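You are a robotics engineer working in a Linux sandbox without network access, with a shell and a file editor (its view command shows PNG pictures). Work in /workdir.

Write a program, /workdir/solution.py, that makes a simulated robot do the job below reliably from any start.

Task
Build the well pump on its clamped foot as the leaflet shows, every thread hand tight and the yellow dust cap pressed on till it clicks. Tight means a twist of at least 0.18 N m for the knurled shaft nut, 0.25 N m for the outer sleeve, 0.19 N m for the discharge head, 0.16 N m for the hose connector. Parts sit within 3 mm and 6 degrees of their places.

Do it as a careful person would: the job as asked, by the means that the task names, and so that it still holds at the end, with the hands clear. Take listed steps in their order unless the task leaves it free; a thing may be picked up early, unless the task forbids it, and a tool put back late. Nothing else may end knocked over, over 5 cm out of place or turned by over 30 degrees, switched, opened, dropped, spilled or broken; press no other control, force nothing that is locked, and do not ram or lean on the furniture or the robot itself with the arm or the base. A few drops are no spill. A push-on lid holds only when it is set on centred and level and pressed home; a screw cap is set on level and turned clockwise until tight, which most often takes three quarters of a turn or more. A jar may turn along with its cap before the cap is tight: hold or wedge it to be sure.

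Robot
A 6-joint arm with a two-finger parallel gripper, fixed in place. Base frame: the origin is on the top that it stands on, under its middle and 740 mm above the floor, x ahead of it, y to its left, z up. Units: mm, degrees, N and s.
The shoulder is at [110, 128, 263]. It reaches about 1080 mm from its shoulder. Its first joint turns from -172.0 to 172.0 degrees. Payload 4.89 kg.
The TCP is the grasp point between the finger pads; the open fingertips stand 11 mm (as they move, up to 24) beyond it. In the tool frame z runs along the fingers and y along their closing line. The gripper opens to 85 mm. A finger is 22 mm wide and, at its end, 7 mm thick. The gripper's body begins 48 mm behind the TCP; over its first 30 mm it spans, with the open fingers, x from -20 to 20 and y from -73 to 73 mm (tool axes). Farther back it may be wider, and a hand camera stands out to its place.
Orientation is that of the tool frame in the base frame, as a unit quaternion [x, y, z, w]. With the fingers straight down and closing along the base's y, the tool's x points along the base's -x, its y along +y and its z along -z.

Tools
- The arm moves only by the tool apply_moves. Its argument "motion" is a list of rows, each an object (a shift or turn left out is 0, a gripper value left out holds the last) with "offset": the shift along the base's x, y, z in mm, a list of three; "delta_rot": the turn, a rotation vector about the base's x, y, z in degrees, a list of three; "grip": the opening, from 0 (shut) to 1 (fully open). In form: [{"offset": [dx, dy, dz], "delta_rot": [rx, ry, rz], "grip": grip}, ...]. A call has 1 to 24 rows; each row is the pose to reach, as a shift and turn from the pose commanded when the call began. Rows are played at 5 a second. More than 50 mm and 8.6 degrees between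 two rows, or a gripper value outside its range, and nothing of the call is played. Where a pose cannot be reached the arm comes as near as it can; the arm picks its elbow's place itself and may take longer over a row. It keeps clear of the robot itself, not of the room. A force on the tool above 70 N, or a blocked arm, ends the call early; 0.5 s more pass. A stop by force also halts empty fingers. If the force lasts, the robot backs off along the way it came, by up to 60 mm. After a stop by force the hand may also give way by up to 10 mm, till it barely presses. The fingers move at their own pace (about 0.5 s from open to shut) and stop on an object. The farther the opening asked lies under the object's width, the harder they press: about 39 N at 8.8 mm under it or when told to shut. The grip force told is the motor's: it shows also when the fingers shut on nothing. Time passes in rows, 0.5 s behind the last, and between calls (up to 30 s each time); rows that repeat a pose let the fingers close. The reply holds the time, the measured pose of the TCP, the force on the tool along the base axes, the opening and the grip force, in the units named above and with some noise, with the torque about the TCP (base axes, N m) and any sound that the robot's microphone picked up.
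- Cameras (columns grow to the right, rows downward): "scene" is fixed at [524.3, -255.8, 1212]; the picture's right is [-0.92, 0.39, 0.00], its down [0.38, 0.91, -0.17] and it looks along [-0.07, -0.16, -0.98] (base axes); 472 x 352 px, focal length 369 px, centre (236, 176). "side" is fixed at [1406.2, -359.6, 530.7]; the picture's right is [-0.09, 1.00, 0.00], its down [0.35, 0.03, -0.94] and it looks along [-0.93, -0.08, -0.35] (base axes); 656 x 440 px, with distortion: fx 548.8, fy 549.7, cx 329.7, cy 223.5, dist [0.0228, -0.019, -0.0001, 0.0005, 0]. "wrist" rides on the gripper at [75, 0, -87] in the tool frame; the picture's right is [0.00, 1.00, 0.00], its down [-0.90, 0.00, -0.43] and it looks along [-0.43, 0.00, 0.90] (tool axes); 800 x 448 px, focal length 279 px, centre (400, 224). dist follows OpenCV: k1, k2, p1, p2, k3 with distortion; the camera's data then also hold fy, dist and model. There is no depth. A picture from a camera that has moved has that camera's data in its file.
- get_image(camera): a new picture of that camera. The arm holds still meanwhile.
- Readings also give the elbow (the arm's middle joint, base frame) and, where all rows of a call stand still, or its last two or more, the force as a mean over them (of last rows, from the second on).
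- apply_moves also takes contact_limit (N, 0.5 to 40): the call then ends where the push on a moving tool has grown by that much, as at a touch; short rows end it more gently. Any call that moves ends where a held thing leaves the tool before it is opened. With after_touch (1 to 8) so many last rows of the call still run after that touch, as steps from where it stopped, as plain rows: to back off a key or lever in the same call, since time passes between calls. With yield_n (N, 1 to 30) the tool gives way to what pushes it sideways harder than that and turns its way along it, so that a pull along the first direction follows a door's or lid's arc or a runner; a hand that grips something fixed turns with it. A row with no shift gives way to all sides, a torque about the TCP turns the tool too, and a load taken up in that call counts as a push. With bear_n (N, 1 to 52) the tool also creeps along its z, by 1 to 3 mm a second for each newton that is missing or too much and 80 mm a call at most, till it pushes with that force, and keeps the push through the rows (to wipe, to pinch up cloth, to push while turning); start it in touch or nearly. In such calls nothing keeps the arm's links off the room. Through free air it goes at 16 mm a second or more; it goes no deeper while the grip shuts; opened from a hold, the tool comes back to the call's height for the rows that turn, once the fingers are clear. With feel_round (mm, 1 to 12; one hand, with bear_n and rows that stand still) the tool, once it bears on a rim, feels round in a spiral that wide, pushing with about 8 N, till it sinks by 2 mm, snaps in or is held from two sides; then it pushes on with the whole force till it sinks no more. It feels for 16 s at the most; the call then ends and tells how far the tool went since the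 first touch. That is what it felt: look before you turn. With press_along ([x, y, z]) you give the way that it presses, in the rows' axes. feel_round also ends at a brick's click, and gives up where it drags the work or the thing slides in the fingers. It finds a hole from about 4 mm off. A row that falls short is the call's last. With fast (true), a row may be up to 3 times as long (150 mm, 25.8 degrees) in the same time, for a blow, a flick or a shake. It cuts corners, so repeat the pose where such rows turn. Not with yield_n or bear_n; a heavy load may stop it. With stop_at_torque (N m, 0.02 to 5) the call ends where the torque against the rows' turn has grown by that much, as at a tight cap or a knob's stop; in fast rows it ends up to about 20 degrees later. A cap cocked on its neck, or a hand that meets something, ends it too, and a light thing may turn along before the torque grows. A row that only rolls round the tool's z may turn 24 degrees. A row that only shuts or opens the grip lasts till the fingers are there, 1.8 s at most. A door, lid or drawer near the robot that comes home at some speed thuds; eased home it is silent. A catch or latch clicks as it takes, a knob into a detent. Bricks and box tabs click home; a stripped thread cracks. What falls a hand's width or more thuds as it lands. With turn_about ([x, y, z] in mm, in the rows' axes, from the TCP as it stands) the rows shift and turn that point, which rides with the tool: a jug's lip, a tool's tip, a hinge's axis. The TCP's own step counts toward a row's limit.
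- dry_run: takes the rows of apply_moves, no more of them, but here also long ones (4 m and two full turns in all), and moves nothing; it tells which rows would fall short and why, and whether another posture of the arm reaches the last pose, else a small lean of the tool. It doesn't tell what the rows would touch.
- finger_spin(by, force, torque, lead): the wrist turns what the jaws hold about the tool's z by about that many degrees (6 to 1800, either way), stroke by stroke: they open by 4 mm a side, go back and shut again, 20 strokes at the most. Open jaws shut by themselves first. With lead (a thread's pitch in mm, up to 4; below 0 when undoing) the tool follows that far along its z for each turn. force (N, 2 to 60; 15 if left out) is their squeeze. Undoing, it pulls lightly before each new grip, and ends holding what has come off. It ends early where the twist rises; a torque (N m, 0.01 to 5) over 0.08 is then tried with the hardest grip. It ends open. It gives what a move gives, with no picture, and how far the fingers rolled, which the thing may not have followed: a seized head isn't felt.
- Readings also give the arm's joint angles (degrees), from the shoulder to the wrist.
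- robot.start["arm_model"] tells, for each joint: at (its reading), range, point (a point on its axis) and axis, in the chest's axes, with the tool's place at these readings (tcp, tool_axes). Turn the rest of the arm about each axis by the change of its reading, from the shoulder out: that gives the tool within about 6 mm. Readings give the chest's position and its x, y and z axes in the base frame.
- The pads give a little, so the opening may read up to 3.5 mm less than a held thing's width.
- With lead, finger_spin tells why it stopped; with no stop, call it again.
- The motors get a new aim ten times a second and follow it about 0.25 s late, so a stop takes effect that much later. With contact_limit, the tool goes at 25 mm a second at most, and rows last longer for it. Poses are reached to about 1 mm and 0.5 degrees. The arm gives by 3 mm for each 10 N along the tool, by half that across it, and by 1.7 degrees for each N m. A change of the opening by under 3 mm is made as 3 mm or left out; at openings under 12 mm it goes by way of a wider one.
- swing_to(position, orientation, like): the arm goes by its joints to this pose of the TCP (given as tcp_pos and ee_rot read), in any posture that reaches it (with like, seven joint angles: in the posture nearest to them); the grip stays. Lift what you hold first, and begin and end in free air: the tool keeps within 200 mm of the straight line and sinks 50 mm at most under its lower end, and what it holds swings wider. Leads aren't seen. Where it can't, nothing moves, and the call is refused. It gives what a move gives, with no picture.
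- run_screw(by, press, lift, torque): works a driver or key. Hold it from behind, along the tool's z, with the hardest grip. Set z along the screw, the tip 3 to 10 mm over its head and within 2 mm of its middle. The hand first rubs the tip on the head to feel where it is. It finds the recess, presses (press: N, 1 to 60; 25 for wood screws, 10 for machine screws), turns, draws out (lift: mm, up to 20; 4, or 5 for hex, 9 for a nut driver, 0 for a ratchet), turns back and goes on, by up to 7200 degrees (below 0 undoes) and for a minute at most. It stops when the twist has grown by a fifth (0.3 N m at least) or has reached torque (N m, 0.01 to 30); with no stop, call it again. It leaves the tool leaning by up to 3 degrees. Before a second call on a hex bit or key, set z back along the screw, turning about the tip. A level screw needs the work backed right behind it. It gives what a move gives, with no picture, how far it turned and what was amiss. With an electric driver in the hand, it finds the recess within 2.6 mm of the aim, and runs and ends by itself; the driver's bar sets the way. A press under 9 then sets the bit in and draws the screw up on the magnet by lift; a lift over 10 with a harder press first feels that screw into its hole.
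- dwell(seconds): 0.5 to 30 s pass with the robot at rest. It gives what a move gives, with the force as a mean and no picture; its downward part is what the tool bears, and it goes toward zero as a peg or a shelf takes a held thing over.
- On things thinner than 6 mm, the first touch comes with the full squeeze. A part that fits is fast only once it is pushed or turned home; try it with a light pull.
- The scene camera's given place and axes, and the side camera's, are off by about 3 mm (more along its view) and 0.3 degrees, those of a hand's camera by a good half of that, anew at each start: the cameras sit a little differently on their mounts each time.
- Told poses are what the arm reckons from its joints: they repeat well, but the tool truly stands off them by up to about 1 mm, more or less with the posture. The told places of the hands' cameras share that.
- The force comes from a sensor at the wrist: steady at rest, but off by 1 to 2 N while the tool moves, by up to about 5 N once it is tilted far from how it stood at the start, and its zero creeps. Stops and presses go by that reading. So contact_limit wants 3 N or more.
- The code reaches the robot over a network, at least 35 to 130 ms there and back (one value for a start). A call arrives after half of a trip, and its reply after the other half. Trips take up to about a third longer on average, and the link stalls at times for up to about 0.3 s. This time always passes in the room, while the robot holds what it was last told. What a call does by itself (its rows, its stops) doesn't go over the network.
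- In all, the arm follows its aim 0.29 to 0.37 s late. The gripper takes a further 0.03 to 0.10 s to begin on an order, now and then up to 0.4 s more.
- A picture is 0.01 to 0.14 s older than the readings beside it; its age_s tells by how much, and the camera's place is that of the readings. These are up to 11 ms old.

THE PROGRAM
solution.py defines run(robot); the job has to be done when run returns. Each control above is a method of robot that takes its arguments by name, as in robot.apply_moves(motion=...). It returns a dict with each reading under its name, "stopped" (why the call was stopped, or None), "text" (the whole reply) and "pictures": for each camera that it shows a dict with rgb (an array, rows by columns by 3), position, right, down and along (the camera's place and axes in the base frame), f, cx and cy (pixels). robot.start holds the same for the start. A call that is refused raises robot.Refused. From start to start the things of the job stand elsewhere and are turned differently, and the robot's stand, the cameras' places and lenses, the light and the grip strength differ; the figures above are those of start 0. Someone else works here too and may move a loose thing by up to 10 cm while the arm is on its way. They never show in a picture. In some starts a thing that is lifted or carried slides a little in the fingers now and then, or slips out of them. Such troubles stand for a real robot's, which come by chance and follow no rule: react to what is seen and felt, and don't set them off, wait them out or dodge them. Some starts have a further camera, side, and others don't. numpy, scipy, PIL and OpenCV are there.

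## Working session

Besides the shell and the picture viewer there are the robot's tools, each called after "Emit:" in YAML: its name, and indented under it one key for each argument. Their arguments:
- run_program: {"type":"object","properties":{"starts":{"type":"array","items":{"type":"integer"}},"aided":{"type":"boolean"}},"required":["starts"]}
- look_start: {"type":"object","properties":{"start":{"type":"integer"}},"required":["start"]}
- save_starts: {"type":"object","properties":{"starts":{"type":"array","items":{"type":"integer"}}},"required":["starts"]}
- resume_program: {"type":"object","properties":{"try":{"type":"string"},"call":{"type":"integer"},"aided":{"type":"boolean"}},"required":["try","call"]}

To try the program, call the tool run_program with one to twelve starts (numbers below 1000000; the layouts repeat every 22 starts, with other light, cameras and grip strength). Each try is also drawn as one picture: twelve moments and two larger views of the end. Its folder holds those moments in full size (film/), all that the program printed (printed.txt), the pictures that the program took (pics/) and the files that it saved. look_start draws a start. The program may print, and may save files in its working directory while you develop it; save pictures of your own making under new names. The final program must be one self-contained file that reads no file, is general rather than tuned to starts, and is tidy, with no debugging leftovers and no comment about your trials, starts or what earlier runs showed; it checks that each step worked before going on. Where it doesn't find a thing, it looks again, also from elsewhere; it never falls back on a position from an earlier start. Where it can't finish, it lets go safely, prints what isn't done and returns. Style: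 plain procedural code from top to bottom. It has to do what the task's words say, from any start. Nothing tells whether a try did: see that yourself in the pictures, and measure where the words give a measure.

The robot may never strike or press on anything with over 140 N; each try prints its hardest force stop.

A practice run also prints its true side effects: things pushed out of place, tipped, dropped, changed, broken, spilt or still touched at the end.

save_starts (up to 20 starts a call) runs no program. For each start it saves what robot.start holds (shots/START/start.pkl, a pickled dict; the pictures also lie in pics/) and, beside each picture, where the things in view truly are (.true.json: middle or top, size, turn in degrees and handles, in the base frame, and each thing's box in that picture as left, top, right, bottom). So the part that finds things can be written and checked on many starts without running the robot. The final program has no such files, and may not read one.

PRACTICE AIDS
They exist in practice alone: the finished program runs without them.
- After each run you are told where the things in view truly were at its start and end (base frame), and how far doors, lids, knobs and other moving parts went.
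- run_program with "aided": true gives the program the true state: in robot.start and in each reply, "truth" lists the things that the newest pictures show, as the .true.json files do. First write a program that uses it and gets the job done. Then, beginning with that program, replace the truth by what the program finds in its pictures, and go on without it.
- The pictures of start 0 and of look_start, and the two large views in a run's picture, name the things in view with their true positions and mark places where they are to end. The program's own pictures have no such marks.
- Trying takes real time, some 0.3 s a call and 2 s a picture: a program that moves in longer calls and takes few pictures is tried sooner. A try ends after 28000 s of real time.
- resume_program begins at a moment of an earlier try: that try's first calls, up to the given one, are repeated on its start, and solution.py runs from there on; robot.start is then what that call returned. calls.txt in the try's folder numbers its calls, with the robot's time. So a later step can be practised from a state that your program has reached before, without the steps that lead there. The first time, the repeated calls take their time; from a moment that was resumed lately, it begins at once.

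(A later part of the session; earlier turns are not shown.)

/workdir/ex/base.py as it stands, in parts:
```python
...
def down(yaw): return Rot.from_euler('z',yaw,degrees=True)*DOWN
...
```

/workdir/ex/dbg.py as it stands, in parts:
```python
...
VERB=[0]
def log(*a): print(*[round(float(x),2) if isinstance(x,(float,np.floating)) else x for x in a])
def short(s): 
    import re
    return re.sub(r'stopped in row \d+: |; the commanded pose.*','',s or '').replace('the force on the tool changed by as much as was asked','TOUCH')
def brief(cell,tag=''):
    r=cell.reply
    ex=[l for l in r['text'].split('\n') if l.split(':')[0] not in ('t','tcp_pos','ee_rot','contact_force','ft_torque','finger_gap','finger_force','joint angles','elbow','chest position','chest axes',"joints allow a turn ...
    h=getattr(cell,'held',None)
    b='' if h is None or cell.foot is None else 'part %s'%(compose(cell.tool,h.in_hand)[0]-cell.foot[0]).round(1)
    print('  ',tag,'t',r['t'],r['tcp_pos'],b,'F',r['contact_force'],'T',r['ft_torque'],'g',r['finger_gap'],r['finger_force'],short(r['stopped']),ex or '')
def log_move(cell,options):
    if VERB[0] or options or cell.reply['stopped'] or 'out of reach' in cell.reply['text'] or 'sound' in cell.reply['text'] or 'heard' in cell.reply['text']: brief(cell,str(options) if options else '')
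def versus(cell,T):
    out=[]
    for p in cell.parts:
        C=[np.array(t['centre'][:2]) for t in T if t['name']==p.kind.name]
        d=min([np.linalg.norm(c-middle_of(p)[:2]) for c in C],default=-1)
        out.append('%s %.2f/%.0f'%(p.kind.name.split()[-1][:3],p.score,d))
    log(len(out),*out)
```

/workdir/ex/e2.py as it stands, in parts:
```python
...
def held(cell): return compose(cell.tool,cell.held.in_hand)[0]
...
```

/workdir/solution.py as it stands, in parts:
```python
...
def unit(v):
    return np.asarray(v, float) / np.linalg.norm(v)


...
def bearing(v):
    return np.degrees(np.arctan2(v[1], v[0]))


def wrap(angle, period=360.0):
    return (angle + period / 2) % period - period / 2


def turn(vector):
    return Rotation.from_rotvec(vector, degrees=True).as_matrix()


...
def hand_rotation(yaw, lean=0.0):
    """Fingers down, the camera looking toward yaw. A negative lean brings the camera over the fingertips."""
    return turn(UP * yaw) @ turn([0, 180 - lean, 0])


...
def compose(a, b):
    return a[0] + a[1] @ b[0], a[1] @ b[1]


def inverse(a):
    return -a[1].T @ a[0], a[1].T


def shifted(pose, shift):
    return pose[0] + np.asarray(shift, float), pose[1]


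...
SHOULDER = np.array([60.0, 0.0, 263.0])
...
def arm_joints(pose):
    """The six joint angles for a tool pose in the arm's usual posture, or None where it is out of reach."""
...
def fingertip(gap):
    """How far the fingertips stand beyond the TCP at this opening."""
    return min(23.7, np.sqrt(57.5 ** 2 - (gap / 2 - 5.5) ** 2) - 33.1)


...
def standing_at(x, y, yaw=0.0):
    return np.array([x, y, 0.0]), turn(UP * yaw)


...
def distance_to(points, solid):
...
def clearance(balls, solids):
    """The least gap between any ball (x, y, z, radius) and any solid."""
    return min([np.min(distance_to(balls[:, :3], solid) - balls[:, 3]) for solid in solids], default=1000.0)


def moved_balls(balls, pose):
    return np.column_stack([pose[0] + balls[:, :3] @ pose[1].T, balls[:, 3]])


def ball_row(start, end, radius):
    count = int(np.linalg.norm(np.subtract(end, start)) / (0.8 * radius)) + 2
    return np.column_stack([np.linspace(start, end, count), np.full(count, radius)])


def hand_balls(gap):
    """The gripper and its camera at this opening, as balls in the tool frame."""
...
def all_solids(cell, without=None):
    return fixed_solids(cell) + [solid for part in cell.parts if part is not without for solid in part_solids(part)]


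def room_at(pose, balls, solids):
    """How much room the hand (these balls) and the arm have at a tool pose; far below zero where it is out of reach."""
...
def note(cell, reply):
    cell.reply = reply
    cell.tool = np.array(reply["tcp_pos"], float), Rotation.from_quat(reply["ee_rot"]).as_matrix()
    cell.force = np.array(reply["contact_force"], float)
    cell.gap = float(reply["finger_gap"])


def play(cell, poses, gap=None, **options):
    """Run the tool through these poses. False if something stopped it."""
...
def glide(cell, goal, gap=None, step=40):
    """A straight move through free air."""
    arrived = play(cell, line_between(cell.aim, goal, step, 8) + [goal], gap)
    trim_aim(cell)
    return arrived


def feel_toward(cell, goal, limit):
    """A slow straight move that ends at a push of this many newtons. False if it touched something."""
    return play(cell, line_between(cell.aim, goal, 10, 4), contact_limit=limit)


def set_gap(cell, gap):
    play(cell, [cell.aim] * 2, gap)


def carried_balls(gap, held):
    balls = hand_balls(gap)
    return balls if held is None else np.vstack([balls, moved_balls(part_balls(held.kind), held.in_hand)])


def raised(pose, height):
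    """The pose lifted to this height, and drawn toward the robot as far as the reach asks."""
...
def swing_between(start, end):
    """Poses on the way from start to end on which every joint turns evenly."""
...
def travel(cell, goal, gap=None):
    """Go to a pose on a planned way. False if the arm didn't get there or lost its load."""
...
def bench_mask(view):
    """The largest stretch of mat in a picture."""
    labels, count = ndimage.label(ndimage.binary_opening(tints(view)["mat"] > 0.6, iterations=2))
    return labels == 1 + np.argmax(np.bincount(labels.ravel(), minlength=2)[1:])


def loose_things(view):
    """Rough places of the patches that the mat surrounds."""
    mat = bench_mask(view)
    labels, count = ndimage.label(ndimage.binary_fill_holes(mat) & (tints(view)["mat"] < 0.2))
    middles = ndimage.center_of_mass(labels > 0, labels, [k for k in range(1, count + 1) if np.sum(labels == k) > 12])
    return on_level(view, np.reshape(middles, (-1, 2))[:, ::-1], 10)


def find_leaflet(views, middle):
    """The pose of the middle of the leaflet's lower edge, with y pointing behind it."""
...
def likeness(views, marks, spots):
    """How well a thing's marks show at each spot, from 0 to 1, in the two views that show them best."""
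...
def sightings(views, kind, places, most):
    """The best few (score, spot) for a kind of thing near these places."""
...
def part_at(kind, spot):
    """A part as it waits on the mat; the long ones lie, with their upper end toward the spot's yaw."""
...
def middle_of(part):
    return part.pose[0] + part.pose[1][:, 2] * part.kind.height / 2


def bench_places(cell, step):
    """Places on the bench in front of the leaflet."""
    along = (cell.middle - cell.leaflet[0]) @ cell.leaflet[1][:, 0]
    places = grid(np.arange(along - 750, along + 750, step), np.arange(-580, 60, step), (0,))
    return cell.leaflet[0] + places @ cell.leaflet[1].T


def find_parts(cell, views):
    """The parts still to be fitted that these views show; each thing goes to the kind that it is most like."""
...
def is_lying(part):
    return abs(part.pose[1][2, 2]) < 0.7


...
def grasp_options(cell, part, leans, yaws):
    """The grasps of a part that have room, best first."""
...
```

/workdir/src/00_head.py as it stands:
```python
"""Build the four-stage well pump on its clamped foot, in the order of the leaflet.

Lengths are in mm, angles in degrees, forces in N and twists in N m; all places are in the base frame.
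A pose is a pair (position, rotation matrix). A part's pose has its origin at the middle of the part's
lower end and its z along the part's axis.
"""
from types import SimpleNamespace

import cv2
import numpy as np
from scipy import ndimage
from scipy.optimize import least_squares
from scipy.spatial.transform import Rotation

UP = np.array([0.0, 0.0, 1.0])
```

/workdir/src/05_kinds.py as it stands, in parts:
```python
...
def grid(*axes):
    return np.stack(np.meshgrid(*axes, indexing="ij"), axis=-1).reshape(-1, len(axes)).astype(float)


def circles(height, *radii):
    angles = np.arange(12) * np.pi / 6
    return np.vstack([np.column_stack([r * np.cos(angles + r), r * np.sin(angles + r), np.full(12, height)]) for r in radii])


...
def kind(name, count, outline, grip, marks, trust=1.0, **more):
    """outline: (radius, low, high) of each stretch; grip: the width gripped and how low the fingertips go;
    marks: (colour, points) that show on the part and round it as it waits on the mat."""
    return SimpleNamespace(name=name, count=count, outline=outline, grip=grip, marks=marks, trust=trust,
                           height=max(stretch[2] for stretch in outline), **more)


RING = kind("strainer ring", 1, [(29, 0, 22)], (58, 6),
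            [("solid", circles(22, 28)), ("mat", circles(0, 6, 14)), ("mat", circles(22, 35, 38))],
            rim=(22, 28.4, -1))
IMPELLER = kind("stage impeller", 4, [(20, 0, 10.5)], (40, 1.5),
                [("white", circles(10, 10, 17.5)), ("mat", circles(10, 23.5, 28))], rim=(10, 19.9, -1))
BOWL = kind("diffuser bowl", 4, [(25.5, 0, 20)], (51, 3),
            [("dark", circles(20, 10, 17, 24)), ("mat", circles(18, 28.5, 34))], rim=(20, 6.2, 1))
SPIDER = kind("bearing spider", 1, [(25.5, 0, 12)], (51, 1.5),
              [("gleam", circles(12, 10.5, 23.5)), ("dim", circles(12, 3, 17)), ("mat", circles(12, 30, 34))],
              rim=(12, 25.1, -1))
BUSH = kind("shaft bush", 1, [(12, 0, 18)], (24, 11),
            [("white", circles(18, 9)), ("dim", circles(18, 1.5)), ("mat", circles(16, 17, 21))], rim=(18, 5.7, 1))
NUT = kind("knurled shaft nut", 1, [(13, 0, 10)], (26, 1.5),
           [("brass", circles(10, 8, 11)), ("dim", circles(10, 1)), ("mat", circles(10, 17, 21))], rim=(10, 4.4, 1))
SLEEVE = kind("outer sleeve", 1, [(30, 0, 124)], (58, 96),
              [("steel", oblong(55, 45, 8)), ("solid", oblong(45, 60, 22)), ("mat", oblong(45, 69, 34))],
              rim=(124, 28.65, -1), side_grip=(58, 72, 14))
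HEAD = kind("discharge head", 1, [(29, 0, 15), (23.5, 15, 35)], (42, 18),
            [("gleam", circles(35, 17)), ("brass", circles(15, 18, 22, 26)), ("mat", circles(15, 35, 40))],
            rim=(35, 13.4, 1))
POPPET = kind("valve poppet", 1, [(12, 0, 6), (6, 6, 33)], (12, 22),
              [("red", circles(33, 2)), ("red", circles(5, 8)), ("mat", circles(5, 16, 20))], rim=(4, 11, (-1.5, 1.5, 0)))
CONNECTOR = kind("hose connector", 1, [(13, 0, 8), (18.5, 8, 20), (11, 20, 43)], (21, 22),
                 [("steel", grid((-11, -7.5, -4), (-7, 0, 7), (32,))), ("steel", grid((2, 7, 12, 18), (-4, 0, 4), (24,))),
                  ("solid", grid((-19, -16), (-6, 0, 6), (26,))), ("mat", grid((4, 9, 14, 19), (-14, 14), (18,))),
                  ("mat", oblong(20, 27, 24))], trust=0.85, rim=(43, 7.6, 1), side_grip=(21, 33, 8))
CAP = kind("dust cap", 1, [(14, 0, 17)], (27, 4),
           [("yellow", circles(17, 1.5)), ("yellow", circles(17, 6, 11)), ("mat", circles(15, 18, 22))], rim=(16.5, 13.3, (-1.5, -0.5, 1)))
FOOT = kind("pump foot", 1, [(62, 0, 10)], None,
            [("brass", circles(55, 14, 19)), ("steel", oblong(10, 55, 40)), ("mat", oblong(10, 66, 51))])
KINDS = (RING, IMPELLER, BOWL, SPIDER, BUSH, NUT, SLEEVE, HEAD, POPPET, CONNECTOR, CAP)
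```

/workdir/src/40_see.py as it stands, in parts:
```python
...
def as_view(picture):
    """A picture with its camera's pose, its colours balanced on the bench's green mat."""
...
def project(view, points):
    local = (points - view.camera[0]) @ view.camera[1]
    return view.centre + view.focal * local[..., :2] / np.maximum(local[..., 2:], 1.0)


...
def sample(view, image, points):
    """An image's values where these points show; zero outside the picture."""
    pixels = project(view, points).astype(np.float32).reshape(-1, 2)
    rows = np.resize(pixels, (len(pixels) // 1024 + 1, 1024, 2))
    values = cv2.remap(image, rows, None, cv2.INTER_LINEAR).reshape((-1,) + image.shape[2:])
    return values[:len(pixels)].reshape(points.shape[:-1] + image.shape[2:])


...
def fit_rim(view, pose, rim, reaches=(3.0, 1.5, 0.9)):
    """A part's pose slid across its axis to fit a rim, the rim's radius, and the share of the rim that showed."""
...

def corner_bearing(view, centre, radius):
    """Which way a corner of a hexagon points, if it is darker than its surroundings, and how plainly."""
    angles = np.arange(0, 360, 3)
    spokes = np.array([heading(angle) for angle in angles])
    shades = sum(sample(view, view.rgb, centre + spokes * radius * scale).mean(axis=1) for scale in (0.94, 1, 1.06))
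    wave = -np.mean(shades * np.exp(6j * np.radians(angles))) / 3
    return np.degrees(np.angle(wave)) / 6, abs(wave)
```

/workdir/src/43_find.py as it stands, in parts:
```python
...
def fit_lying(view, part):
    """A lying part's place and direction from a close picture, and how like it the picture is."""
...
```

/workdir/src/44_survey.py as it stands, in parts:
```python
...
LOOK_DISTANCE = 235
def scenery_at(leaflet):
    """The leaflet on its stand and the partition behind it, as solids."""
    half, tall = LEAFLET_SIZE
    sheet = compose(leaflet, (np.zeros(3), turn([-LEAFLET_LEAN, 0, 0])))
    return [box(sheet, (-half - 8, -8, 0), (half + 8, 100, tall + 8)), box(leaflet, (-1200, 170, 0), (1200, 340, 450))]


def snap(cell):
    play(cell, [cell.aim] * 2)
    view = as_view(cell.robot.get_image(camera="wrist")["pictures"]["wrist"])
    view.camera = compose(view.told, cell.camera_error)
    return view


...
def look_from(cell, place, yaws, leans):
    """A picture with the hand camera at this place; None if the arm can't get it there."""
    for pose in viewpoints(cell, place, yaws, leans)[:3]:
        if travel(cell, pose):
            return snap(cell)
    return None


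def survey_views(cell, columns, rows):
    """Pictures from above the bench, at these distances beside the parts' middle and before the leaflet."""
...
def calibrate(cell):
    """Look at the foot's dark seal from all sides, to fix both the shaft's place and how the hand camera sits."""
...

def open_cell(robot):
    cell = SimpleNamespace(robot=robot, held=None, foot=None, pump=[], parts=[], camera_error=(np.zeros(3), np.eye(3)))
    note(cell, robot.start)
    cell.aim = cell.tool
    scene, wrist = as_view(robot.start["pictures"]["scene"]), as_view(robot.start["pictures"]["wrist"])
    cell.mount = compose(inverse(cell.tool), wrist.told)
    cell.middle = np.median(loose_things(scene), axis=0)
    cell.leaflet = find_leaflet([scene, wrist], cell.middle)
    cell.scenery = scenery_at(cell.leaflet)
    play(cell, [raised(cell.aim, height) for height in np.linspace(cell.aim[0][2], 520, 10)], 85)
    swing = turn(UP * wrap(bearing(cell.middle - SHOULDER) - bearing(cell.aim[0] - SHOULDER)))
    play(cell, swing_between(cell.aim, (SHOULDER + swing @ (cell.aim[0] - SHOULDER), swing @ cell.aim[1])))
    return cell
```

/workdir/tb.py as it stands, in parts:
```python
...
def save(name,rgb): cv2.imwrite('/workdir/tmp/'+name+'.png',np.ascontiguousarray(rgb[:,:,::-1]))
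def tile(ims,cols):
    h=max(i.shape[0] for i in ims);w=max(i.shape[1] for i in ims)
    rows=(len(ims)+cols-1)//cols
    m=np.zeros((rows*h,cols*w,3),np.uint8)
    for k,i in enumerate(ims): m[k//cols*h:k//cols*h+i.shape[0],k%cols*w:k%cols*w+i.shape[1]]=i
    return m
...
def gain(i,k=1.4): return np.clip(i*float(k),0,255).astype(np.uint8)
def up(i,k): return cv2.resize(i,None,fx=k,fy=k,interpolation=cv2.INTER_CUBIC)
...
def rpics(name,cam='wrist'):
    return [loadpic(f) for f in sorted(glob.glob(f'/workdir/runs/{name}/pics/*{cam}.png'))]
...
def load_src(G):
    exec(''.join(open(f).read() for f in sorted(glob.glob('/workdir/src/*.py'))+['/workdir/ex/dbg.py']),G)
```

```bash
cd /workdir && python3 - <<'E'
s=open('src/44_survey.py').read()
a=s.index('def open_cell')
s=s[:a]+'''def take_stock(cell):
    """Survey the bench for the parts still to be fitted, more widely if some don't show."""
    views = []
    for columns, rows in (((-330, 0, 330), (140, 350)), ((-560, -170, 170, 560), (60, 250, 440))):
        views += survey_views(cell, columns, rows)
        if cell.foot is None and not find_foot(cell, views):
            continue
        for view in views:
            view.camera = compose(view.told, cell.camera_error)
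        cell.views, cell.parts = views, find_parts(cell, views)
        versus(cell)  #DBG
        if len(cell.parts) == len(cell.steps):
            return
    if cell.foot is None:
        raise Unfinished("the pump's foot wasn't found")


def find_foot(cell, views):
    for score, spot in sorted(sightings(views, FOOT, bench_places(cell, 5)[:, :2], 3), key=lambda entry: -entry[0]):
        log('foot', score, spot)  #DBG
        cell.foot = standing_at(*spot)
        if score > 0.65 and calibrate(cell):
            return True
    cell.foot = None
    return False


def is_there(view, part):
    """Bring a part's place up to date from a close picture; False if it doesn't show where it was."""
    middle = middle_of(part)
    spot = np.array([middle[0], middle[1], bearing(part.pose[1][:, 2])])
    marks = part.kind.marks if is_lying(part) else part.kind.upright_marks
    nudges = grid(np.arange(-9, 9.1, 1), np.arange(-9, 9.1, 1), (0,))
    scores = likeness([view], marks, spot + nudges)
    part.score = scores.max()  #DBG
    if scores.max() < 0.66:
        return False
    part.pose = shifted(part.pose, np.average(nudges, axis=0, weights=np.exp(60 * (scores - scores.max()))))
    return True


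def inspect(cell, part, yaws):
    """Look straight down on a part and fix its pose. False if it, or a thing near it, is no longer where it was."""
    middle = middle_of(part)
    place = middle * [1, 1, 2] + UP * LOOK_DISTANCE
    view = look_from(cell, place, yaws, (-25,)) or look_from(cell, place, range(0, 360, 15), (-25, -40, -10, -55))
    if view is None:
        outward = unit((middle - SHOULDER) * [1, 1, 0]) * np.sign(550 - np.linalg.norm(middle[:2]))
        view = look_from(cell, place + outward * 70, range(0, 360, 15), (-25, -40, -10, -55))
    if view is None or not is_there(view, part):
        log('not there', part.kind.name, view is None, getattr(part, 'score', 0))  #DBG
        return False
    if is_lying(part):
        part.pose, share = fit_lying(view, part)
    else:
        part.pose, radius, share = fit_rim(view, part.pose, part.kind.rim)
        log('rim', part.pose[0] - middle, radius - part.kind.rim[1], share)  #DBG
    for other in cell.parts:
        column, row = project(view, middle_of(other))
        plain = np.linalg.norm(middle_of(other) - middle) < 170 and 40 < row < 215
        if other is not part and plain and not hidden(cell, view, other) and not is_there(view, other):
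            log('neighbour gone', other.kind.name, other.score, middle_of(other))  #DBG
            cell.doubt = True
    return share > 0.35


def hidden(cell, view, part):
    """Whether something may stand between the camera and a part."""
    sight = ball_row(middle_of(part), view.camera[0], part.kind.outline[0][0])
    return clearance(sight[sight[:, 2] > 45], all_solids(cell, part)) < 5


def open_cell(robot):
    """Take in the bench from the first pictures and lift the hand clear of whatever it starts beside."""
    cell = SimpleNamespace(robot=robot, held=None, foot=None, parts=[], steps=list(STEPS), doubt=False,
                           pump=[(36, 0, 22), (26, 0, 55), (5.8, 0, 137), (4, 0, 152)],
                           camera_error=(np.zeros(3), np.eye(3)))
    note(cell, robot.start)
    cell.aim = cell.tool
    scene, wrist = as_view(robot.start["pictures"]["scene"]), as_view(robot.start["pictures"]["wrist"])
    cell.mount = compose(inverse(cell.tool), wrist.told)
    cell.middle = np.median(loose_things(scene), axis=0)
    cell.leaflet = find_leaflet([scene, wrist], cell.middle)
    cell.scenery = scenery_at(cell.leaflet)
    play(cell, [raised(cell.aim, height) for height in np.linspace(cell.aim[0][2], 520, 10)], 85)
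    swing = turn(UP * wrap(bearing(cell.middle - SHOULDER) - bearing(cell.aim[0] - SHOULDER)))
    play(cell, swing_between(cell.aim, (SHOULDER + swing @ (cell.aim[0] - SHOULDER), swing @ cell.aim[1])))
    return cell
'''
s=s.replace('''    play(cell, [cell.aim] * 2)
    view = as_view(cell.robot.get_image(camera="wrist")["pictures"]["wrist"])
''','''    play(cell, [cell.aim] * 2)
    reply = cell.robot.get_image(camera="wrist")
    cell.truth = reply.get("truth", [])  #DBG
    view = as_view(reply["pictures"]["wrist"])
''')
open('src/44_survey.py','w').write(s)
s=open('src/05_kinds.py').read()
s=s.replace("    return SimpleNamespace(name=name,","    more.setdefault(\"upright_marks\", marks)\n    return SimpleNamespace(name=name,")
s=s.replace("side_grip=(58, 72, 14)","side_grip=(58, 72, 14),\n              upright_marks=[(\"steel\", circles(124, 28)), (\"mat\", circles(124, 35, 39))]")
s=s.replace("side_grip=(21, 33, 8)","side_grip=(21, 33, 8),\n                 upright_marks=[(\"steel\", circles(43, 8.5)), (\"steel\", circles(20, 13.5)), (\"mat\", circles(20, 22, 26))]")
s=s.replace('rim=(4, 11,','rim=(4, 11.5,')
open('src/05_kinds.py','w').write(s)
s=open('src/00_head.py').read()
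s+='''

class Unfinished(Exception):
    """The job can't be carried on."""
'''
open('src/00_head.py','w').write(s)
s=open('ex/dbg.py').read()
s=s.replace("def versus(cell,T):\n","def versus(cell):\n    T=cell.robot.start.get('truth',[])\n")
s=s.replace("def log_move(cell,options):\n    if VERB[0] or options or","def log_move(cell,options):\n    if VERB[0] or")
s+='''def tru(cell,name):
    for t in getattr(cell,'truth',[]):
        if t['name']==name and np.linalg.norm((t['centre']-cell.foot[0])[:2])<30: log('   truth',t['centre'],t['foot_top_z'],t['yaw'],t['tilt'])
'''
s=s.replace("print('  ',tag,'t',r['t'],r['tcp_pos'],b,'F',r['contact_force'],'T',r['ft_torque'],'g',r['finger_gap'],r['finger_force'],short(r['stopped']),ex or '')","print('  ',tag,'t',r['t'],b or r['tcp_pos'],'F',r['contact_force'],'g',r['finger_gap'],r['finger_force'],short(r['stopped']),[e for e in ex if not e.startswith('mean f')] or '')")
open('ex/dbg.py','w').write(s)
E
cat > src/55_handle.py <<'E'

# ---------------------------------------------------------------- picking up and putting down

ALL_YAWS = range(0, 360, 10)


def held_pose(cell):
    return compose(cell.tool, cell.held.in_hand)


def tool_for(part, pose):
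    return compose(pose, inverse(part.in_hand))


def holding(cell):
    return cell.held is not None and abs(cell.gap - cell.held.width) < 4


def pick_up(cell, part, grasp):
    """Grip a part and lift it a little. False if the fingers met something or didn't get it."""
    log('PICK', part.kind.name, part.pose[0], grasp.yaw, grasp.lean, grasp.score)  #DBG
    if not travel(cell, grasp.above, grasp.gap):
        return False
    if feel_toward(cell, grasp.pose, 6):
        set_gap(cell, max(0, grasp.width - 12))
        if abs(cell.gap - grasp.width) < 3.5 and (is_lying(part) or note_grip(cell, part, grasp)):
            part.in_hand, part.width, part.open_gap = compose(inverse(cell.tool), part.pose), cell.gap, grasp.gap
            cell.held = part
            glide(cell, grasp.above, step=20)
            return holding(cell)
        brief(cell, 'bad grip')  #DBG
        set_gap(cell, grasp.gap)
    glide(cell, grasp.above, step=20)
    return False


def note_grip(cell, part, grasp):
    """See how an upright part sits in the shut fingers, and keep that for comparing later."""
    view = snap(cell)
    seen, part.radius, part.share = fit_rim(view, part.pose, part.kind.rim)
    shift, closing = seen[0] - part.pose[0], cell.tool[1][:, 1]
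    log('  grip', shift @ turn(UP * grasp.yaw), part.radius - part.kind.rim[1], part.share, cell.gap, cell.reply['finger_force'], 'y', (seen[0] - cell.tool[0]) @ closing)  #DBG
    if part.share < 0.2:
        return False
    if grasp.lean > -15:
        shift = closing * (shift @ closing)
    yaw = corner_bearing(view, seen[0] + UP * 10, 5.6)[0] if part.kind is IMPELLER else 0
    part.pose = standing_at(*(part.pose[0] + shift)[:2], yaw)
    part.seen = compose(inverse(cell.tool), seen)
    return True


def sits_as_gripped(cell):
    """Whether the held part still shows in the fingers as it did when it was gripped."""
    part, view = cell.held, snap(cell)
    before = compose(cell.tool, part.seen)
    now, radius, share = fit_rim(view, before, part.kind.rim)
    log('  in hand', (now[0] - before[0]) @ cell.tool[1], radius - part.radius, share, part.share, cell.gap - part.width)  #DBG
    return np.linalg.norm(now[0] - before[0]) < 0.8 and abs(radius - part.radius) < 0.6 and share > 0.4 * part.share


def release(cell):
    part, cell.held = cell.held, None
    set_gap(cell, part.open_gap)


def room_for(cell, poses):
    """How well the hand can bring the held part to all these poses and open there; under 1 if it can't."""
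    part = cell.held
    tools = [tool_for(part, pose) for pose in poses]
    room = min(room_at(tool, hand_balls(part.open_gap), all_solids(cell, part)) for tool in tools)
    return room if room < 1 else min(room, 15) + 12 - abs(arm_joints(tools[0])[5]) / 15


def free_places(cell, part):
    """Bare places on the mat within easy reach, the roomiest first."""
    places = bench_places(cell, 30)
    reach = np.linalg.norm((places - SHOULDER)[:, :2], axis=1)
    places = places[(reach > 360) & (reach < 760)]
    around = places[:, None] + circles(0, 45, 95)
    on_mat = np.max([sample(view, ndimage.binary_fill_holes(bench_mask(view)).astype(np.float32), around)
                     for view in cell.views], axis=0).mean(axis=1)
    room = np.min([distance_to(places + UP * z, solid) for solid in all_solids(cell, part) for z in (10, 120)], axis=0)
    merit = np.minimum(room, 170) + 400 * on_mat - np.abs(np.linalg.norm((places - SHOULDER)[:, :2], axis=1) - 540) / 6
    return places[np.argsort(-merit)][:12]


def put_down(cell, poses_at):
    """Set the held part on a bare place, in the best of the poses that poses_at gives for that place."""
    part = cell.held
    for place in free_places(cell, part):
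        merit, pose = max([(room_for(cell, (pose, shifted(pose, UP * 40))), pose) for pose in poses_at(place)],
                          key=lambda entry: entry[0])
        log('PUT', place, merit)  #DBG
        if merit > 4 and travel(cell, tool_for(part, shifted(pose, UP * 30))):
            feel_toward(cell, tool_for(part, shifted(pose, -UP * 12)), 5)
            part.pose = pose
            release(cell)
            back = -cell.aim[1][:, 2] if cell.aim[1][2, 2] > -0.75 else UP
            return glide(cell, shifted(cell.aim, back * 50), step=20)
        if not holding(cell):
            return False
    return False


def upright_poses(place):
    return [standing_at(place[0], place[1], yaw) for yaw in range(0, 360, 15)]


def put_back(cell):
    """Set the held part down on the mat as it is, standing or lying."""
    pose = held_pose(cell)
    if abs(pose[1][2, 2]) > 0.7:
        return put_down(cell, upright_poses)
    return put_down(cell, lambda place: lying_poses(cell.held.kind, place, range(0, 360, 15)))


def lying_poses(kind, place, yaws):
    return [part_at(kind, (place[0], place[1], yaw)).pose for yaw in yaws]


def stand_up(cell, part):
    """Stand a lying part on its lower end, or first lay it where the hand can get at its upper end."""
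    top = bearing(part.pose[1][:, 2])
    grasps = grasp_options(cell, part, (-45, -37, -30), (top,))
    if grasps:
        return pick_up(cell, part, grasps[0]) and put_down(cell, upright_poses)
    grasps = grasp_options(cell, part, (0, -15, 15, -30, 30), (top, top + 180))
    return bool(grasps) and pick_up(cell, part, grasps[0]) and put_down(
        cell, lambda place: lying_poses(part.kind, place, bearing(place - SHOULDER) + np.array([-70, -45, 45, 70, 135, 180, 225])))


def fetch(cell, step):
    """Pick up a part for this step, held as the step needs it. False if things aren't as they were last seen."""
    for _ in range(5):
        parts = sorted([part for part in cell.parts if part.kind is step.kind],
                       key=lambda part: np.linalg.norm(part.pose[0] - cell.foot[0]))
        if not parts:
            return False
        choices = ((part, grasp_options(cell, part, step.leans, ALL_YAWS)) for part in parts if not is_lying(part))
        part, grasps = next((choice for choice in choices if choice[1]), (parts[0], []))
        if not inspect(cell, part, [grasp.yaw for grasp in grasps[:1]]):
            return False
        if cell.doubt and not cell.surveyed:
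            return False
        if is_lying(part):
            if not stand_up(cell, part):
                return False
            continue
        yaws = [grasp.yaw for grasp in grasps[:1]]
        grasps = grasp_options(cell, part, step.leans, yaws) or grasp_options(cell, part, step.leans, ALL_YAWS)
        if grasps:
            return pick_up(cell, part, grasps[0])
        grasps = grasp_options(cell, part, (0, -15, 15, -30, 30, -45, 45), ALL_YAWS)
        if not (grasps and pick_up(cell, part, grasps[0]) and put_down(cell, upright_poses)):
            return False
    return False
E
cat > src/60_fit.py <<'E'

# ---------------------------------------------------------------- fitting the parts

def pump_top(cell):
    return max(stretch[2] for stretch in cell.pump)


def on_axis(cell, height, axes):
    return cell.foot[0] + UP * height, axes


def bring_over(cell, step, spins):
    """Hold the part just over the pump, on its axis. False if it has shifted in the fingers on the way."""
    part, hover = cell.held, pump_top(cell) + 5
    axes = max([cell.foot[1] @ turn(UP * spin) for spin in spins],
               key=lambda axes: room_for(cell, [on_axis(cell, height, axes) for height in (step.seat, hover)]))
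    if not (travel(cell, tool_for(part, on_axis(cell, hover + 10, axes)))
            and glide(cell, tool_for(part, on_axis(cell, hover, axes)))):
        return False
    part.aim = axes
    return holding(cell) and sits_as_gripped(cell)


def lower_to(cell, height, limit, slack=2.0):
    """Lower the held part to about this height, feeling round for the way in where it catches."""
    for _ in range(3):
        goal = shifted(cell.aim, UP * (height - 4 - compose(cell.aim, cell.held.in_hand)[0][2]))
        feel_toward(cell, goal, limit)
        if held_pose(cell)[0][2] > height + slack and holding(cell):
            play(cell, [cell.aim] * 2, bear_n=8, feel_round=2.5, press_along=[0, 0, -1])
            brief(cell, 'felt round')  #DBG
        if held_pose(cell)[0][2] < height + slack or not holding(cell):
            break
    return holding(cell) and held_pose(cell)[0][2] < height + slack


def rise(cell):
    """Go straight up till the fingertips, and what they hold, are above the pump."""
    balls = moved_balls(carried_balls(cell.gap, cell.held), cell.aim)
    glide(cell, shifted(cell.aim, UP * max(0, pump_top(cell) + 12 - np.min(balls[:, 2] - balls[:, 3]))), step=25)


def leave_on_pump(cell, step):
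    cell.parts.remove(cell.held)
    release(cell)
    cell.pump = cell.pump + [(radius, low + step.seat, high + step.seat) for radius, low, high in step.kind.outline]


def tips_at(cell, height, gap, lean):
    """The tool's pose with its fingertips on either side of the pump's axis at this height."""
    axes = hand_rotation(bearing(cell.aim[1][:, 1]) - 90, lean)
    return cell.foot[0] + UP * height - axes @ [-11 if lean else 0, 0, fingertip(gap)], axes


def feel_top(cell, top, gap, lean=0):
    """How far above this height the fingertips meet the part that was fitted last."""
    level = tips_at(cell, top, gap, lean)
    glide(cell, shifted(level, UP * 22), step=20)
    set_gap(cell, gap)
    feel_toward(cell, shifted(level, -UP * 5), 4)
    log('  top', cell.tool[0][2] - level[0][2])  #DBG
    return cell.tool[0][2] - level[0][2]


def press(cell, most):
    """Push straight down, step by step, up to this force or till something snaps in. True if it snapped."""
    start = cell.force[2]
    for _ in range(40):
        play(cell, [shifted(cell.aim, -UP * 2.5)] * 2)
        if "snap" in cell.reply["text"] or "click" in cell.reply["text"]:
            return True
        if cell.force[2] - start > most:
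            break
    return False


def slide_on(cell, step):
    """Fit a part that goes to its seat freely."""
    if not (bring_over(cell, step, range(0, 360, 15)) and lower_to(cell, step.seat, step.push)):
        return False
    leave_on_pump(cell, step)
    return True


def press_on(cell, step):
    """Fit an impeller: its hexagon over the shaft's, then pressed home with the fingertips."""
    if not bring_over(cell, step, range(0, 360, 60)):
        return False
    if not lower_to(cell, 128, 12, slack=4):
        return False
    feel_toward(cell, shifted(cell.aim, UP * (step.seat - 3 - held_pose(cell)[0][2])), 30)
    brief(cell, 'pushed')  #DBG
    leave_on_pump(cell, step)
    level = tips_at(cell, step.seat + 10.5, 20, -30)
    feel_top(cell, step.seat + 10.5, 20, -30)
    press(cell, 46)
    log('  pressed', cell.tool[0][2] - level[0][2], cell.force)  #DBG
    if cell.tool[0][2] - level[0][2] > 1.5:
        raise Unfinished("an impeller won't go home")
    return True


def twist_reading(cell, count):
    """The mean clockwise twist that the hand gives, as the wrist reads it."""
    readings = []
    for _ in range(count):
        readings.append(cell.reply["ft_torque"][2])
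        note(cell, cell.robot.dwell(seconds=0.5))
    return np.mean(readings)


def tighten(cell, width, twist):
    """Grip hard and turn clockwise, degree by degree, up to this twist or till the fingers slip. Gives the twist reached."""
    open_gap, zero = cell.gap, twist_reading(cell, 8)
    set_gap(cell, max(0, width - 14))
    readings = []
    while len(readings) < 30 and (len(readings) < 3 or np.mean(readings[-3:]) < twist):
        play(cell, [(cell.aim[0], turn(-UP * (1 if len(readings) < 12 else 2.5)) @ cell.aim[1])])
        readings.append(cell.reply["ft_torque"][2] - zero)
    reached = np.mean(readings[-12:]) if len(readings) == 30 else twist_reading(cell, 5) - zero
    log('  twist', np.array(readings), reached, zero, cell.gap)  #DBG
    set_gap(cell, open_gap)
    return reached


def screw_on(cell, step):
    """Set a threaded part on, run it down and make it hand tight."""
    part, thread = cell.held, step.thread
    if not (bring_over(cell, step, range(0, 360, 15)) and lower_to(cell, thread.start, step.push, slack=4.5)):
        return False
    leave_on_pump(cell, step)
    turns, needed = 0.0, (thread.start - step.seat) / thread.pitch
    while turns < needed + 2.5:
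        height = max(step.seat, thread.start - turns * thread.pitch)
        glide(cell, tool_for(part, on_axis(cell, height, part.aim)))
        note(cell, cell.robot.finger_spin(by=360 if needed - turns < 2 else 720, lead=thread.pitch, torque=thread.spin, force=15))
        cell.aim = cell.tool
        brief(cell, 'spin')  #DBG
        turns += abs(cell.reply["fingers rolled"]) / 360
        if cell.reply["stopped"]:
            break
    glide(cell, tool_for(part, on_axis(cell, step.seat, part.aim)), part.open_gap)
    width = part.width
    if step.kind is CONNECTOR:
        width = 32
        go_to_flats(cell, step)
    reached = tighten(cell, width, thread.twist)
    rise(cell)
    proud = feel_top(cell, step.seat + step.kind.height, thread.feeler)
    if proud > 1.5 or reached < thread.least:
        raise Unfinished(f"the {step.kind.name} isn't tight on its seat")
    return True


def go_to_flats(cell, step):
    """Bring the open fingers beside two flats of the connector's hexagon."""
    yaw = bearing(cell.aim[1][:, 1]) - 90
    rise(cell)
    view = look_from(cell, cell.foot[0] + UP * (pump_top(cell) + 160), (yaw,), (-25,))
    corner, plain = corner_bearing(view, cell.foot[0] + UP * (step.seat + 20), 17.3, (1, 0, -1))
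    log('  flats', corner, plain); tru(cell, CONNECTOR.name)  #DBG
    axes = hand_rotation(yaw + wrap(corner - yaw, 60))
    grip = cell.foot[0] + UP * (step.seat + 11 + fingertip(32)), axes
    travel(cell, shifted(grip, UP * 45), 52)
    feel_toward(cell, grip, 8)


def snap_on(cell, step):
    """Set the cap on the connector and press it till it clicks."""
    if not (bring_over(cell, step, range(0, 360, 15)) and lower_to(cell, step.seat + 1.5, step.push)):
        return False
    leave_on_pump(cell, step)
    level = tips_at(cell, step.seat + step.kind.height, 0, 0)
    feel_top(cell, step.seat + step.kind.height, 0)
    clicked = press(cell, 56)
    log('  pressed', clicked, cell.tool[0][2] - level[0][2], cell.force)  #DBG
    if not clicked:
        raise Unfinished("the dust cap didn't click")
    return True


def step_for(kind, seat, fit, leans, push=6, **thread):
    """seat: the height of the fitted part's lower end; push: the force that counts as touching down."""
    return SimpleNamespace(kind=kind, seat=seat, fit=fit, leans=leans, push=push, thread=SimpleNamespace(**thread))


ASLANT, STRAIGHT = (-25, -35, -45), (0,)
STEPS = [step_for(RING, 22, slide_on, ASLANT),
         *[step for stage in range(4) for step in (step_for(IMPELLER, 57 + 17 * stage, press_on, ASLANT),
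                                                   step_for(BOWL, 54 + 17 * stage, slide_on, ASLANT))],
         step_for(SPIDER, 122, slide_on, ASLANT),
         step_for(BUSH, 124.5, slide_on, ASLANT),
         step_for(NUT, 142, screw_on, STRAIGHT, start=150.5, pitch=1.25, spin=0.2, twist=0.3, least=0.18, feeler=12),
         step_for(SLEEVE, 44, screw_on, STRAIGHT, start=50, pitch=1.5, spin=0.35, twist=0.4, least=0.25, feeler=50),
         step_for(HEAD, 158.7, screw_on, STRAIGHT, 8, start=163, pitch=1.5, spin=0.25, twist=0.33, least=0.19, feeler=28),
         step_for(POPPET, 173.5, slide_on, STRAIGHT, 12),
         step_for(CONNECTOR, 186, screw_on, STRAIGHT, start=191, pitch=1.5, spin=0.15, twist=0.38, least=0.16, feeler=12),
         step_for(CAP, 214.5, snap_on, STRAIGHT)]


# ---------------------------------------------------------------- the job

def clear_hand(cell):
    """After a step that didn't work: lift the hand and set down whatever it holds."""
    if cell.held is not None and not holding(cell):
        log('LOST', cell.held.kind.name)  #DBG
        cell.parts.remove(cell.held)
        release(cell)
    if np.linalg.norm((cell.tool[0] - cell.foot[0])[:2]) < 60:
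        rise(cell)
    if cell.held is not None and put_back(cell):
        return True
    if cell.held is not None and holding(cell):
        raise Unfinished(f"there is no place to set the {cell.held.kind.name} down")
    cell.held = None
    set_gap(cell, 85)
    return False


def carry_out(cell, step):
    cell.surveyed = False
    for _ in range(8):
        cell.doubt = False
        if fetch(cell, step) and step.fit(cell, step):
            rise(cell)
            return
        log('RETRY')  #DBG
        if not clear_hand(cell):
            take_stock(cell)
            cell.surveyed = True
    raise Unfinished(f"the {step.kind.name} couldn't be fitted")


def run(robot):
    cell = open_cell(robot)
    try:
        take_stock(cell)
        while cell.steps:
            carry_out(cell, cell.steps[0])
            cell.steps.pop(0)
        print("The pump is built.")
    except Unfinished as reason:
        print(f"Stopped: {reason}. Not done:", ", ".join(step.kind.name for step in cell.steps))
    glide(cell, raised(cell.aim, 400))
    snap(cell); [tru(cell, k.name) for k in KINDS]  #DBG
E
python3 - <<'E'
s=open('/workdir/src/40_see.py').read()
s=s.replace('''def corner_bearing(view, centre, radius):
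    """Which way a corner of a hexagon points, if it is darker than its surroundings, and how plainly."""''','''def corner_bearing(view, centre, radius, change=1):
    """Which way a corner of a hexagon points, and how plainly, given how the colour changes outward."""''')
s=s.replace("sum(sample(view, view.rgb, centre + spokes * radius * scale).mean(axis=1) for scale in (0.94, 1, 1.06))","sum(sample(view, view.rgb, centre + spokes * radius * scale) for scale in (0.94, 1, 1.06))\n    shades = (shades * change).mean(axis=1)")
open('/workdir/src/40_see.py','w').write(s)
E
./mk </dev/null; python3 -c "import solution"; grep -n "fingers rolled" -r runs/011_start3/printed.txt | head -2; grep -c . solution.py
```

```text
14:   spin {'by': 720, 'lead': 1.25, 'torque': 0.25, 'force': 15} t 437.6 [290.4, -431.4, 174.7]  F [0.0, 1.0, -0.3] T [-0.15, 0.0, -0.02] g 38.9 0.1  ['mean force: [0.1, 0.78, -0.13]', 'fingers rolled: 720.0', 'strokes: 6']
27:fingers rolled: 720.0
1048
```

Emit:
run_program:
  starts: [18]
  aided: true

```text
start 18: the program ran to its end; ended at 362 s after 199 calls; force stops 0; side effects: none; picture: runs/026_start18/film.png
truly, at the start (base frame, mm): strainer ring middle [392.0, -541.0, 11.0], turned 104.0 degrees; stage impeller middle [238.0, -586.0, 5.0], turned 103.0 degrees; diffuser bowl middle [447.0, -425.0, 10.0], turned -72.0 degrees; stage impeller middle [557.0, -493.0, 5.0], turned 11.0 degrees; diffuser bowl middle [498.0, -813.0, 10.0], turned 71.0 degrees; stage impeller middle [376.0, -338.0, 5.0], turned 120.0 degrees; diffuser bowl middle [472.0, -621.0, 10.0], turned 129.0 degrees; stage impeller middle [624.0, -691.0, 5.0], turned -46.0 degrees; diffuser bowl middle [597.0, -566.0, 10.0], turned 80.0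 degrees; bearing spider middle [222.0, -478.0, 6.0], turned -6.0 degrees; shaft bush middle [507.0, -694.0, 9.0], turned 34.0 degrees; valve poppet middle [365.0, -404.0, 17.0], turned -29.0 degrees; knurled shaft nut middle [89.0, -292.0, 5.0], turned -120.0 degrees; outer sleeve middle [202.0, -370.0, 30.0], turned -133.0 degrees; discharge head middle [217.0, -229.0, 18.0], turned 15.0 degrees; hose connector middle [524.0, -374.0, 16.0], turned -64.0 degrees
truly, at the end (base frame, mm): strainer ring middle [-68.0, -335.0, 11.0], turned 57.0 degrees; stage impeller middle [238.0, -586.0, 5.0], turned 103.0 degrees; diffuser bowl middle [447.0, -425.0, 10.0], turned -72.0 degrees; stage impeller middle [557.0, -493.0, 5.0], turned 11.0 degrees; diffuser bowl middle [498.0, -813.0, 10.0], turned 71.0 degrees; stage impeller middle [376.0, -338.0, 5.0], turned 120.0 degrees; diffuser bowl middle [472.0, -621.0, 10.0], turned 129.0 degrees; stage impeller middle [624.0, -691.0, 5.0], turned -46.0 degrees; diffuser bowl middle [597.0, -566.0, 10.0], turned 80.0 degrees; bearing spider middle [222.0, -478.0, 6.0], turned -6.0 degrees; shaft bush middle [507.0, -694.0, 9.0], turned 34.0 degrees; valve poppet middle [365.0, -404.0, 17.0], turned -29.0 degrees; knurled shaft nut middle [89.0, -292.0, 5.0], turned -120.0 degrees; outer sleeve middle [202.0, -370.0, 30.0], turned -133.0 degrees; discharge head middle [217.0, -229.0, 18.0], turned 15.0 degrees; hose connector middle [524.0, -374.0, 16.0], turned -64.0 degrees
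 -0.41  0.66] -0.33 0.24 0.92 0.0
RETRY
PUT [ -66.03 -426.29    0.  ] 23.02
   {'contact_limit': 5} t 130.9 part [-356.5    4.2   -0.1] F [0.0, -0.2, 1.4] g 58.0 35.4 TOUCH 
rim [ -0.64  -0.   -11.  ] 0.15 0.74
PICK strainer ring [ -66.67 -426.29    0.  ] 340 -45 18.06
  grip [0.3  0.07 0.  ] 0.01 0.88 57.7 35.8 y 0.27
  in hand [ 0.2  -0.85  0.2 ] -0.23 0.22 0.88 0.0
RETRY
PUT [ -66.03 -426.29    0.  ] 23.0
   {'contact_limit': 5} t 167.6 part [-355.9    4.3   -0.2] F [0.2, -0.3, 1.2] g 57.7 35.5 TOUCH 
rim [  0.25   0.52 -11.  ] 0.18 0.67
PICK strainer ring [ -65.78 -425.77    0.  ] 340 -45 18.06
  grip [-0.32  0.35  0.  ] 0.05 0.86 58.0 35.7 y 0.43
  in hand [-0.03 -0.87 -0.03] -0.19 0.21 0.86 0.0
RETRY
PUT [ -66.03 -426.29    0.  ] 22.98
   {'contact_limit': 5} t 203.7 part [-356.4    4.6    0.3] F [-0.3, 0.1, 1.4] g 58.0 36.3 TOUCH 
rim [  0.02   0.05 -11.  ] 0.17 0.68
PICK strainer ring [ -66.02 -426.24    0.  ] 340 -45 18.06
  grip [-0.05  0.09  0.  ] 0.04 0.92 57.7 35.7 y 0.33
  in hand [-0.12 -0.43 -0.11] -0.13 0.22 0.92 0.0
RETRY
PUT [ -66.03 -426.29    0.  ] 23.01
   {'contact_limit': 5} t 241.0 part [-356.3    4.3   -0.1] F [0.1, 0.0, 1.1] g 57.7 35.4 TOUCH 
rim [ -0.29   0.08 -11.  ] 0.1 0.68
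PICK strainer ring [ -66.32 -426.21    0.  ] 340 -45 18.06
  grip [0.24 0.24 0.  ] 0.01 0.94 58.0 35.7 y 0.2
  in hand [ 0.7  -0.51  0.7 ] -0.52 0.21 0.94 0.0
RETRY
PUT [ -66.03 -426.29    0.  ] 23.02
   {'contact_limit': 5} t 276.9 part [-356.2    4.1   -0. ] F [-0.1, -0.3, 0.9] g 58.0 36.0 TOUCH 
rim [ -0.15   0.36 -11.  ] 0.19 0.65
PICK strainer ring [ -66.18 -425.93    0.  ] 340 -45 18.06
   bad grip t 293.4 [-60.6, -428.0, 27.7] F [0.6, -0.9, 0.7] g 45.6 0.1  
RETRY
17 bus 1.00/2 hea 1.00/1 imp 0.99/2 imp 0.99/1 nut 0.97/3 imp 0.97/2 pop 0.96/1 bow 0.96/4 bow 0.96/3 bow 0.96/2 sle 0.95/3 bow 0.94/4 imp 0.94/3 spi 0.94/1 cap 0.94/-1 rin 0.89/504 con 1.00/2
no route [ 709.26 -545.74  352.75] [ -41.68 -341.42  146.11]
not there strainer ring True 0.89
RETRY
17 bus 1.00/1 hea 1.00/1 imp 0.99/2 imp 0.99/1 imp 0.98/2 nut 0.97/2 pop 0.96/1 bow 0.96/4 bow 0.96/2 bow 0.96/2 sle 0.95/4 imp 0.94/3 cap 0.94/-1 spi 0.93/1 bow 0.92/3 rin 0.89/504 con 1.00/1
Stopped: the strainer ring couldn't be fitted. Not done: strainer ring, stage impeller, diffuser bowl, stage impeller, diffuser bowl, stage impeller, diffuser bowl, stage impeller, diffuser bowl, bearing spider, shaft bush, knurled shaft nut, outer sleeve, discharge head, valve poppet, hose connector, dust cap
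```

```bash
cd /workdir && ./pr 26 | head -20; ls runs/026_start18/pics | grep wrist.png | sed -n 13,20p | paste -sd' '; python3 - <<'E'
import tb
P=tb.rpics('026_start18')
tb.save('a',tb.tile([tb.up(tb.gain(P[k]['rgb'][130:400,250:550],1.3),2.5) for k in (14,15,17,18)],2))
E
```

```text
leaflet [ 337.62 -770.68  140.61] 1.39
foot 0.93 [ 288.84 -429.71  135.48]
seal -31.96 [ 289.46 -432.36    0.  ] 9.93 0.79
seal 28.04 [ 291.12 -431.76    0.  ] 10.02 0.79
seal 88.04 [ 291.95 -430.58    0.  ] 10.04 0.81
seal 148.04 [ 290.56 -429.08    0.  ] 9.95 0.74
seal 208.04 [ 288.98 -428.73    0.  ] 10.03 0.75
seal 268.04 [ 288.59 -430.89    0.  ] 9.96 0.79
calib [ 290.1  -430.55    1.47   -0.26    1.1     0.01    0.06   -0.05] res [ 0.16 -0.04 -0.    0.01 -0.08 -0.18 -0.08  0.01 -0.03  0.25  0.04 -0.05]
17 bus 1.00/2 hea 1.00/1 imp 1.00/2 imp 0.99/1 rin 0.99/2 nut 0.98/2 imp 0.97/2 pop 0.96/1 bow 0.96/2 bow 0.96/4 bow 0.96/3 sle 0.94/3 imp 0.94/3 bow 0.94/4 cap 0.94/-1 s
rim [ -0.25  -0.23 -11.  ] 0.16 0.72
PICK strainer ring [ 392.95 -540.22    0.  ] 290 -45 19.99
  grip [ 0.15 -0.32  0.  ] -0.02 0.81 57.7 35.7 y -0.12
  in hand [ 0.53 -0.02  0.53] -0.48 0.21 0.81 0.0
RETRY
PUT [ -66.03 -426.29    0.  ] 23.35
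   {'contact_limit': 5} t 97.8 part [-356.1    4.4    0.3] F [-0.2, -0.9, 1.2] g 57.7 36.0 TOUCH 
rim [  0.27   0.47 -11.  ] 0.22 0.64
PICK strainer ring [ -65.77 -425.82    0.  ] 340 -45 18.06
  grip [-0.11  0.43  0.  ] -0.03 0.92 58.0 35.2 y 0.37
049_wrist.png 053_wrist.png 059_wrist.png 065_wrist.png 075_wrist.png 081_wrist.png 088_wrist.png 098_wrist.png
```

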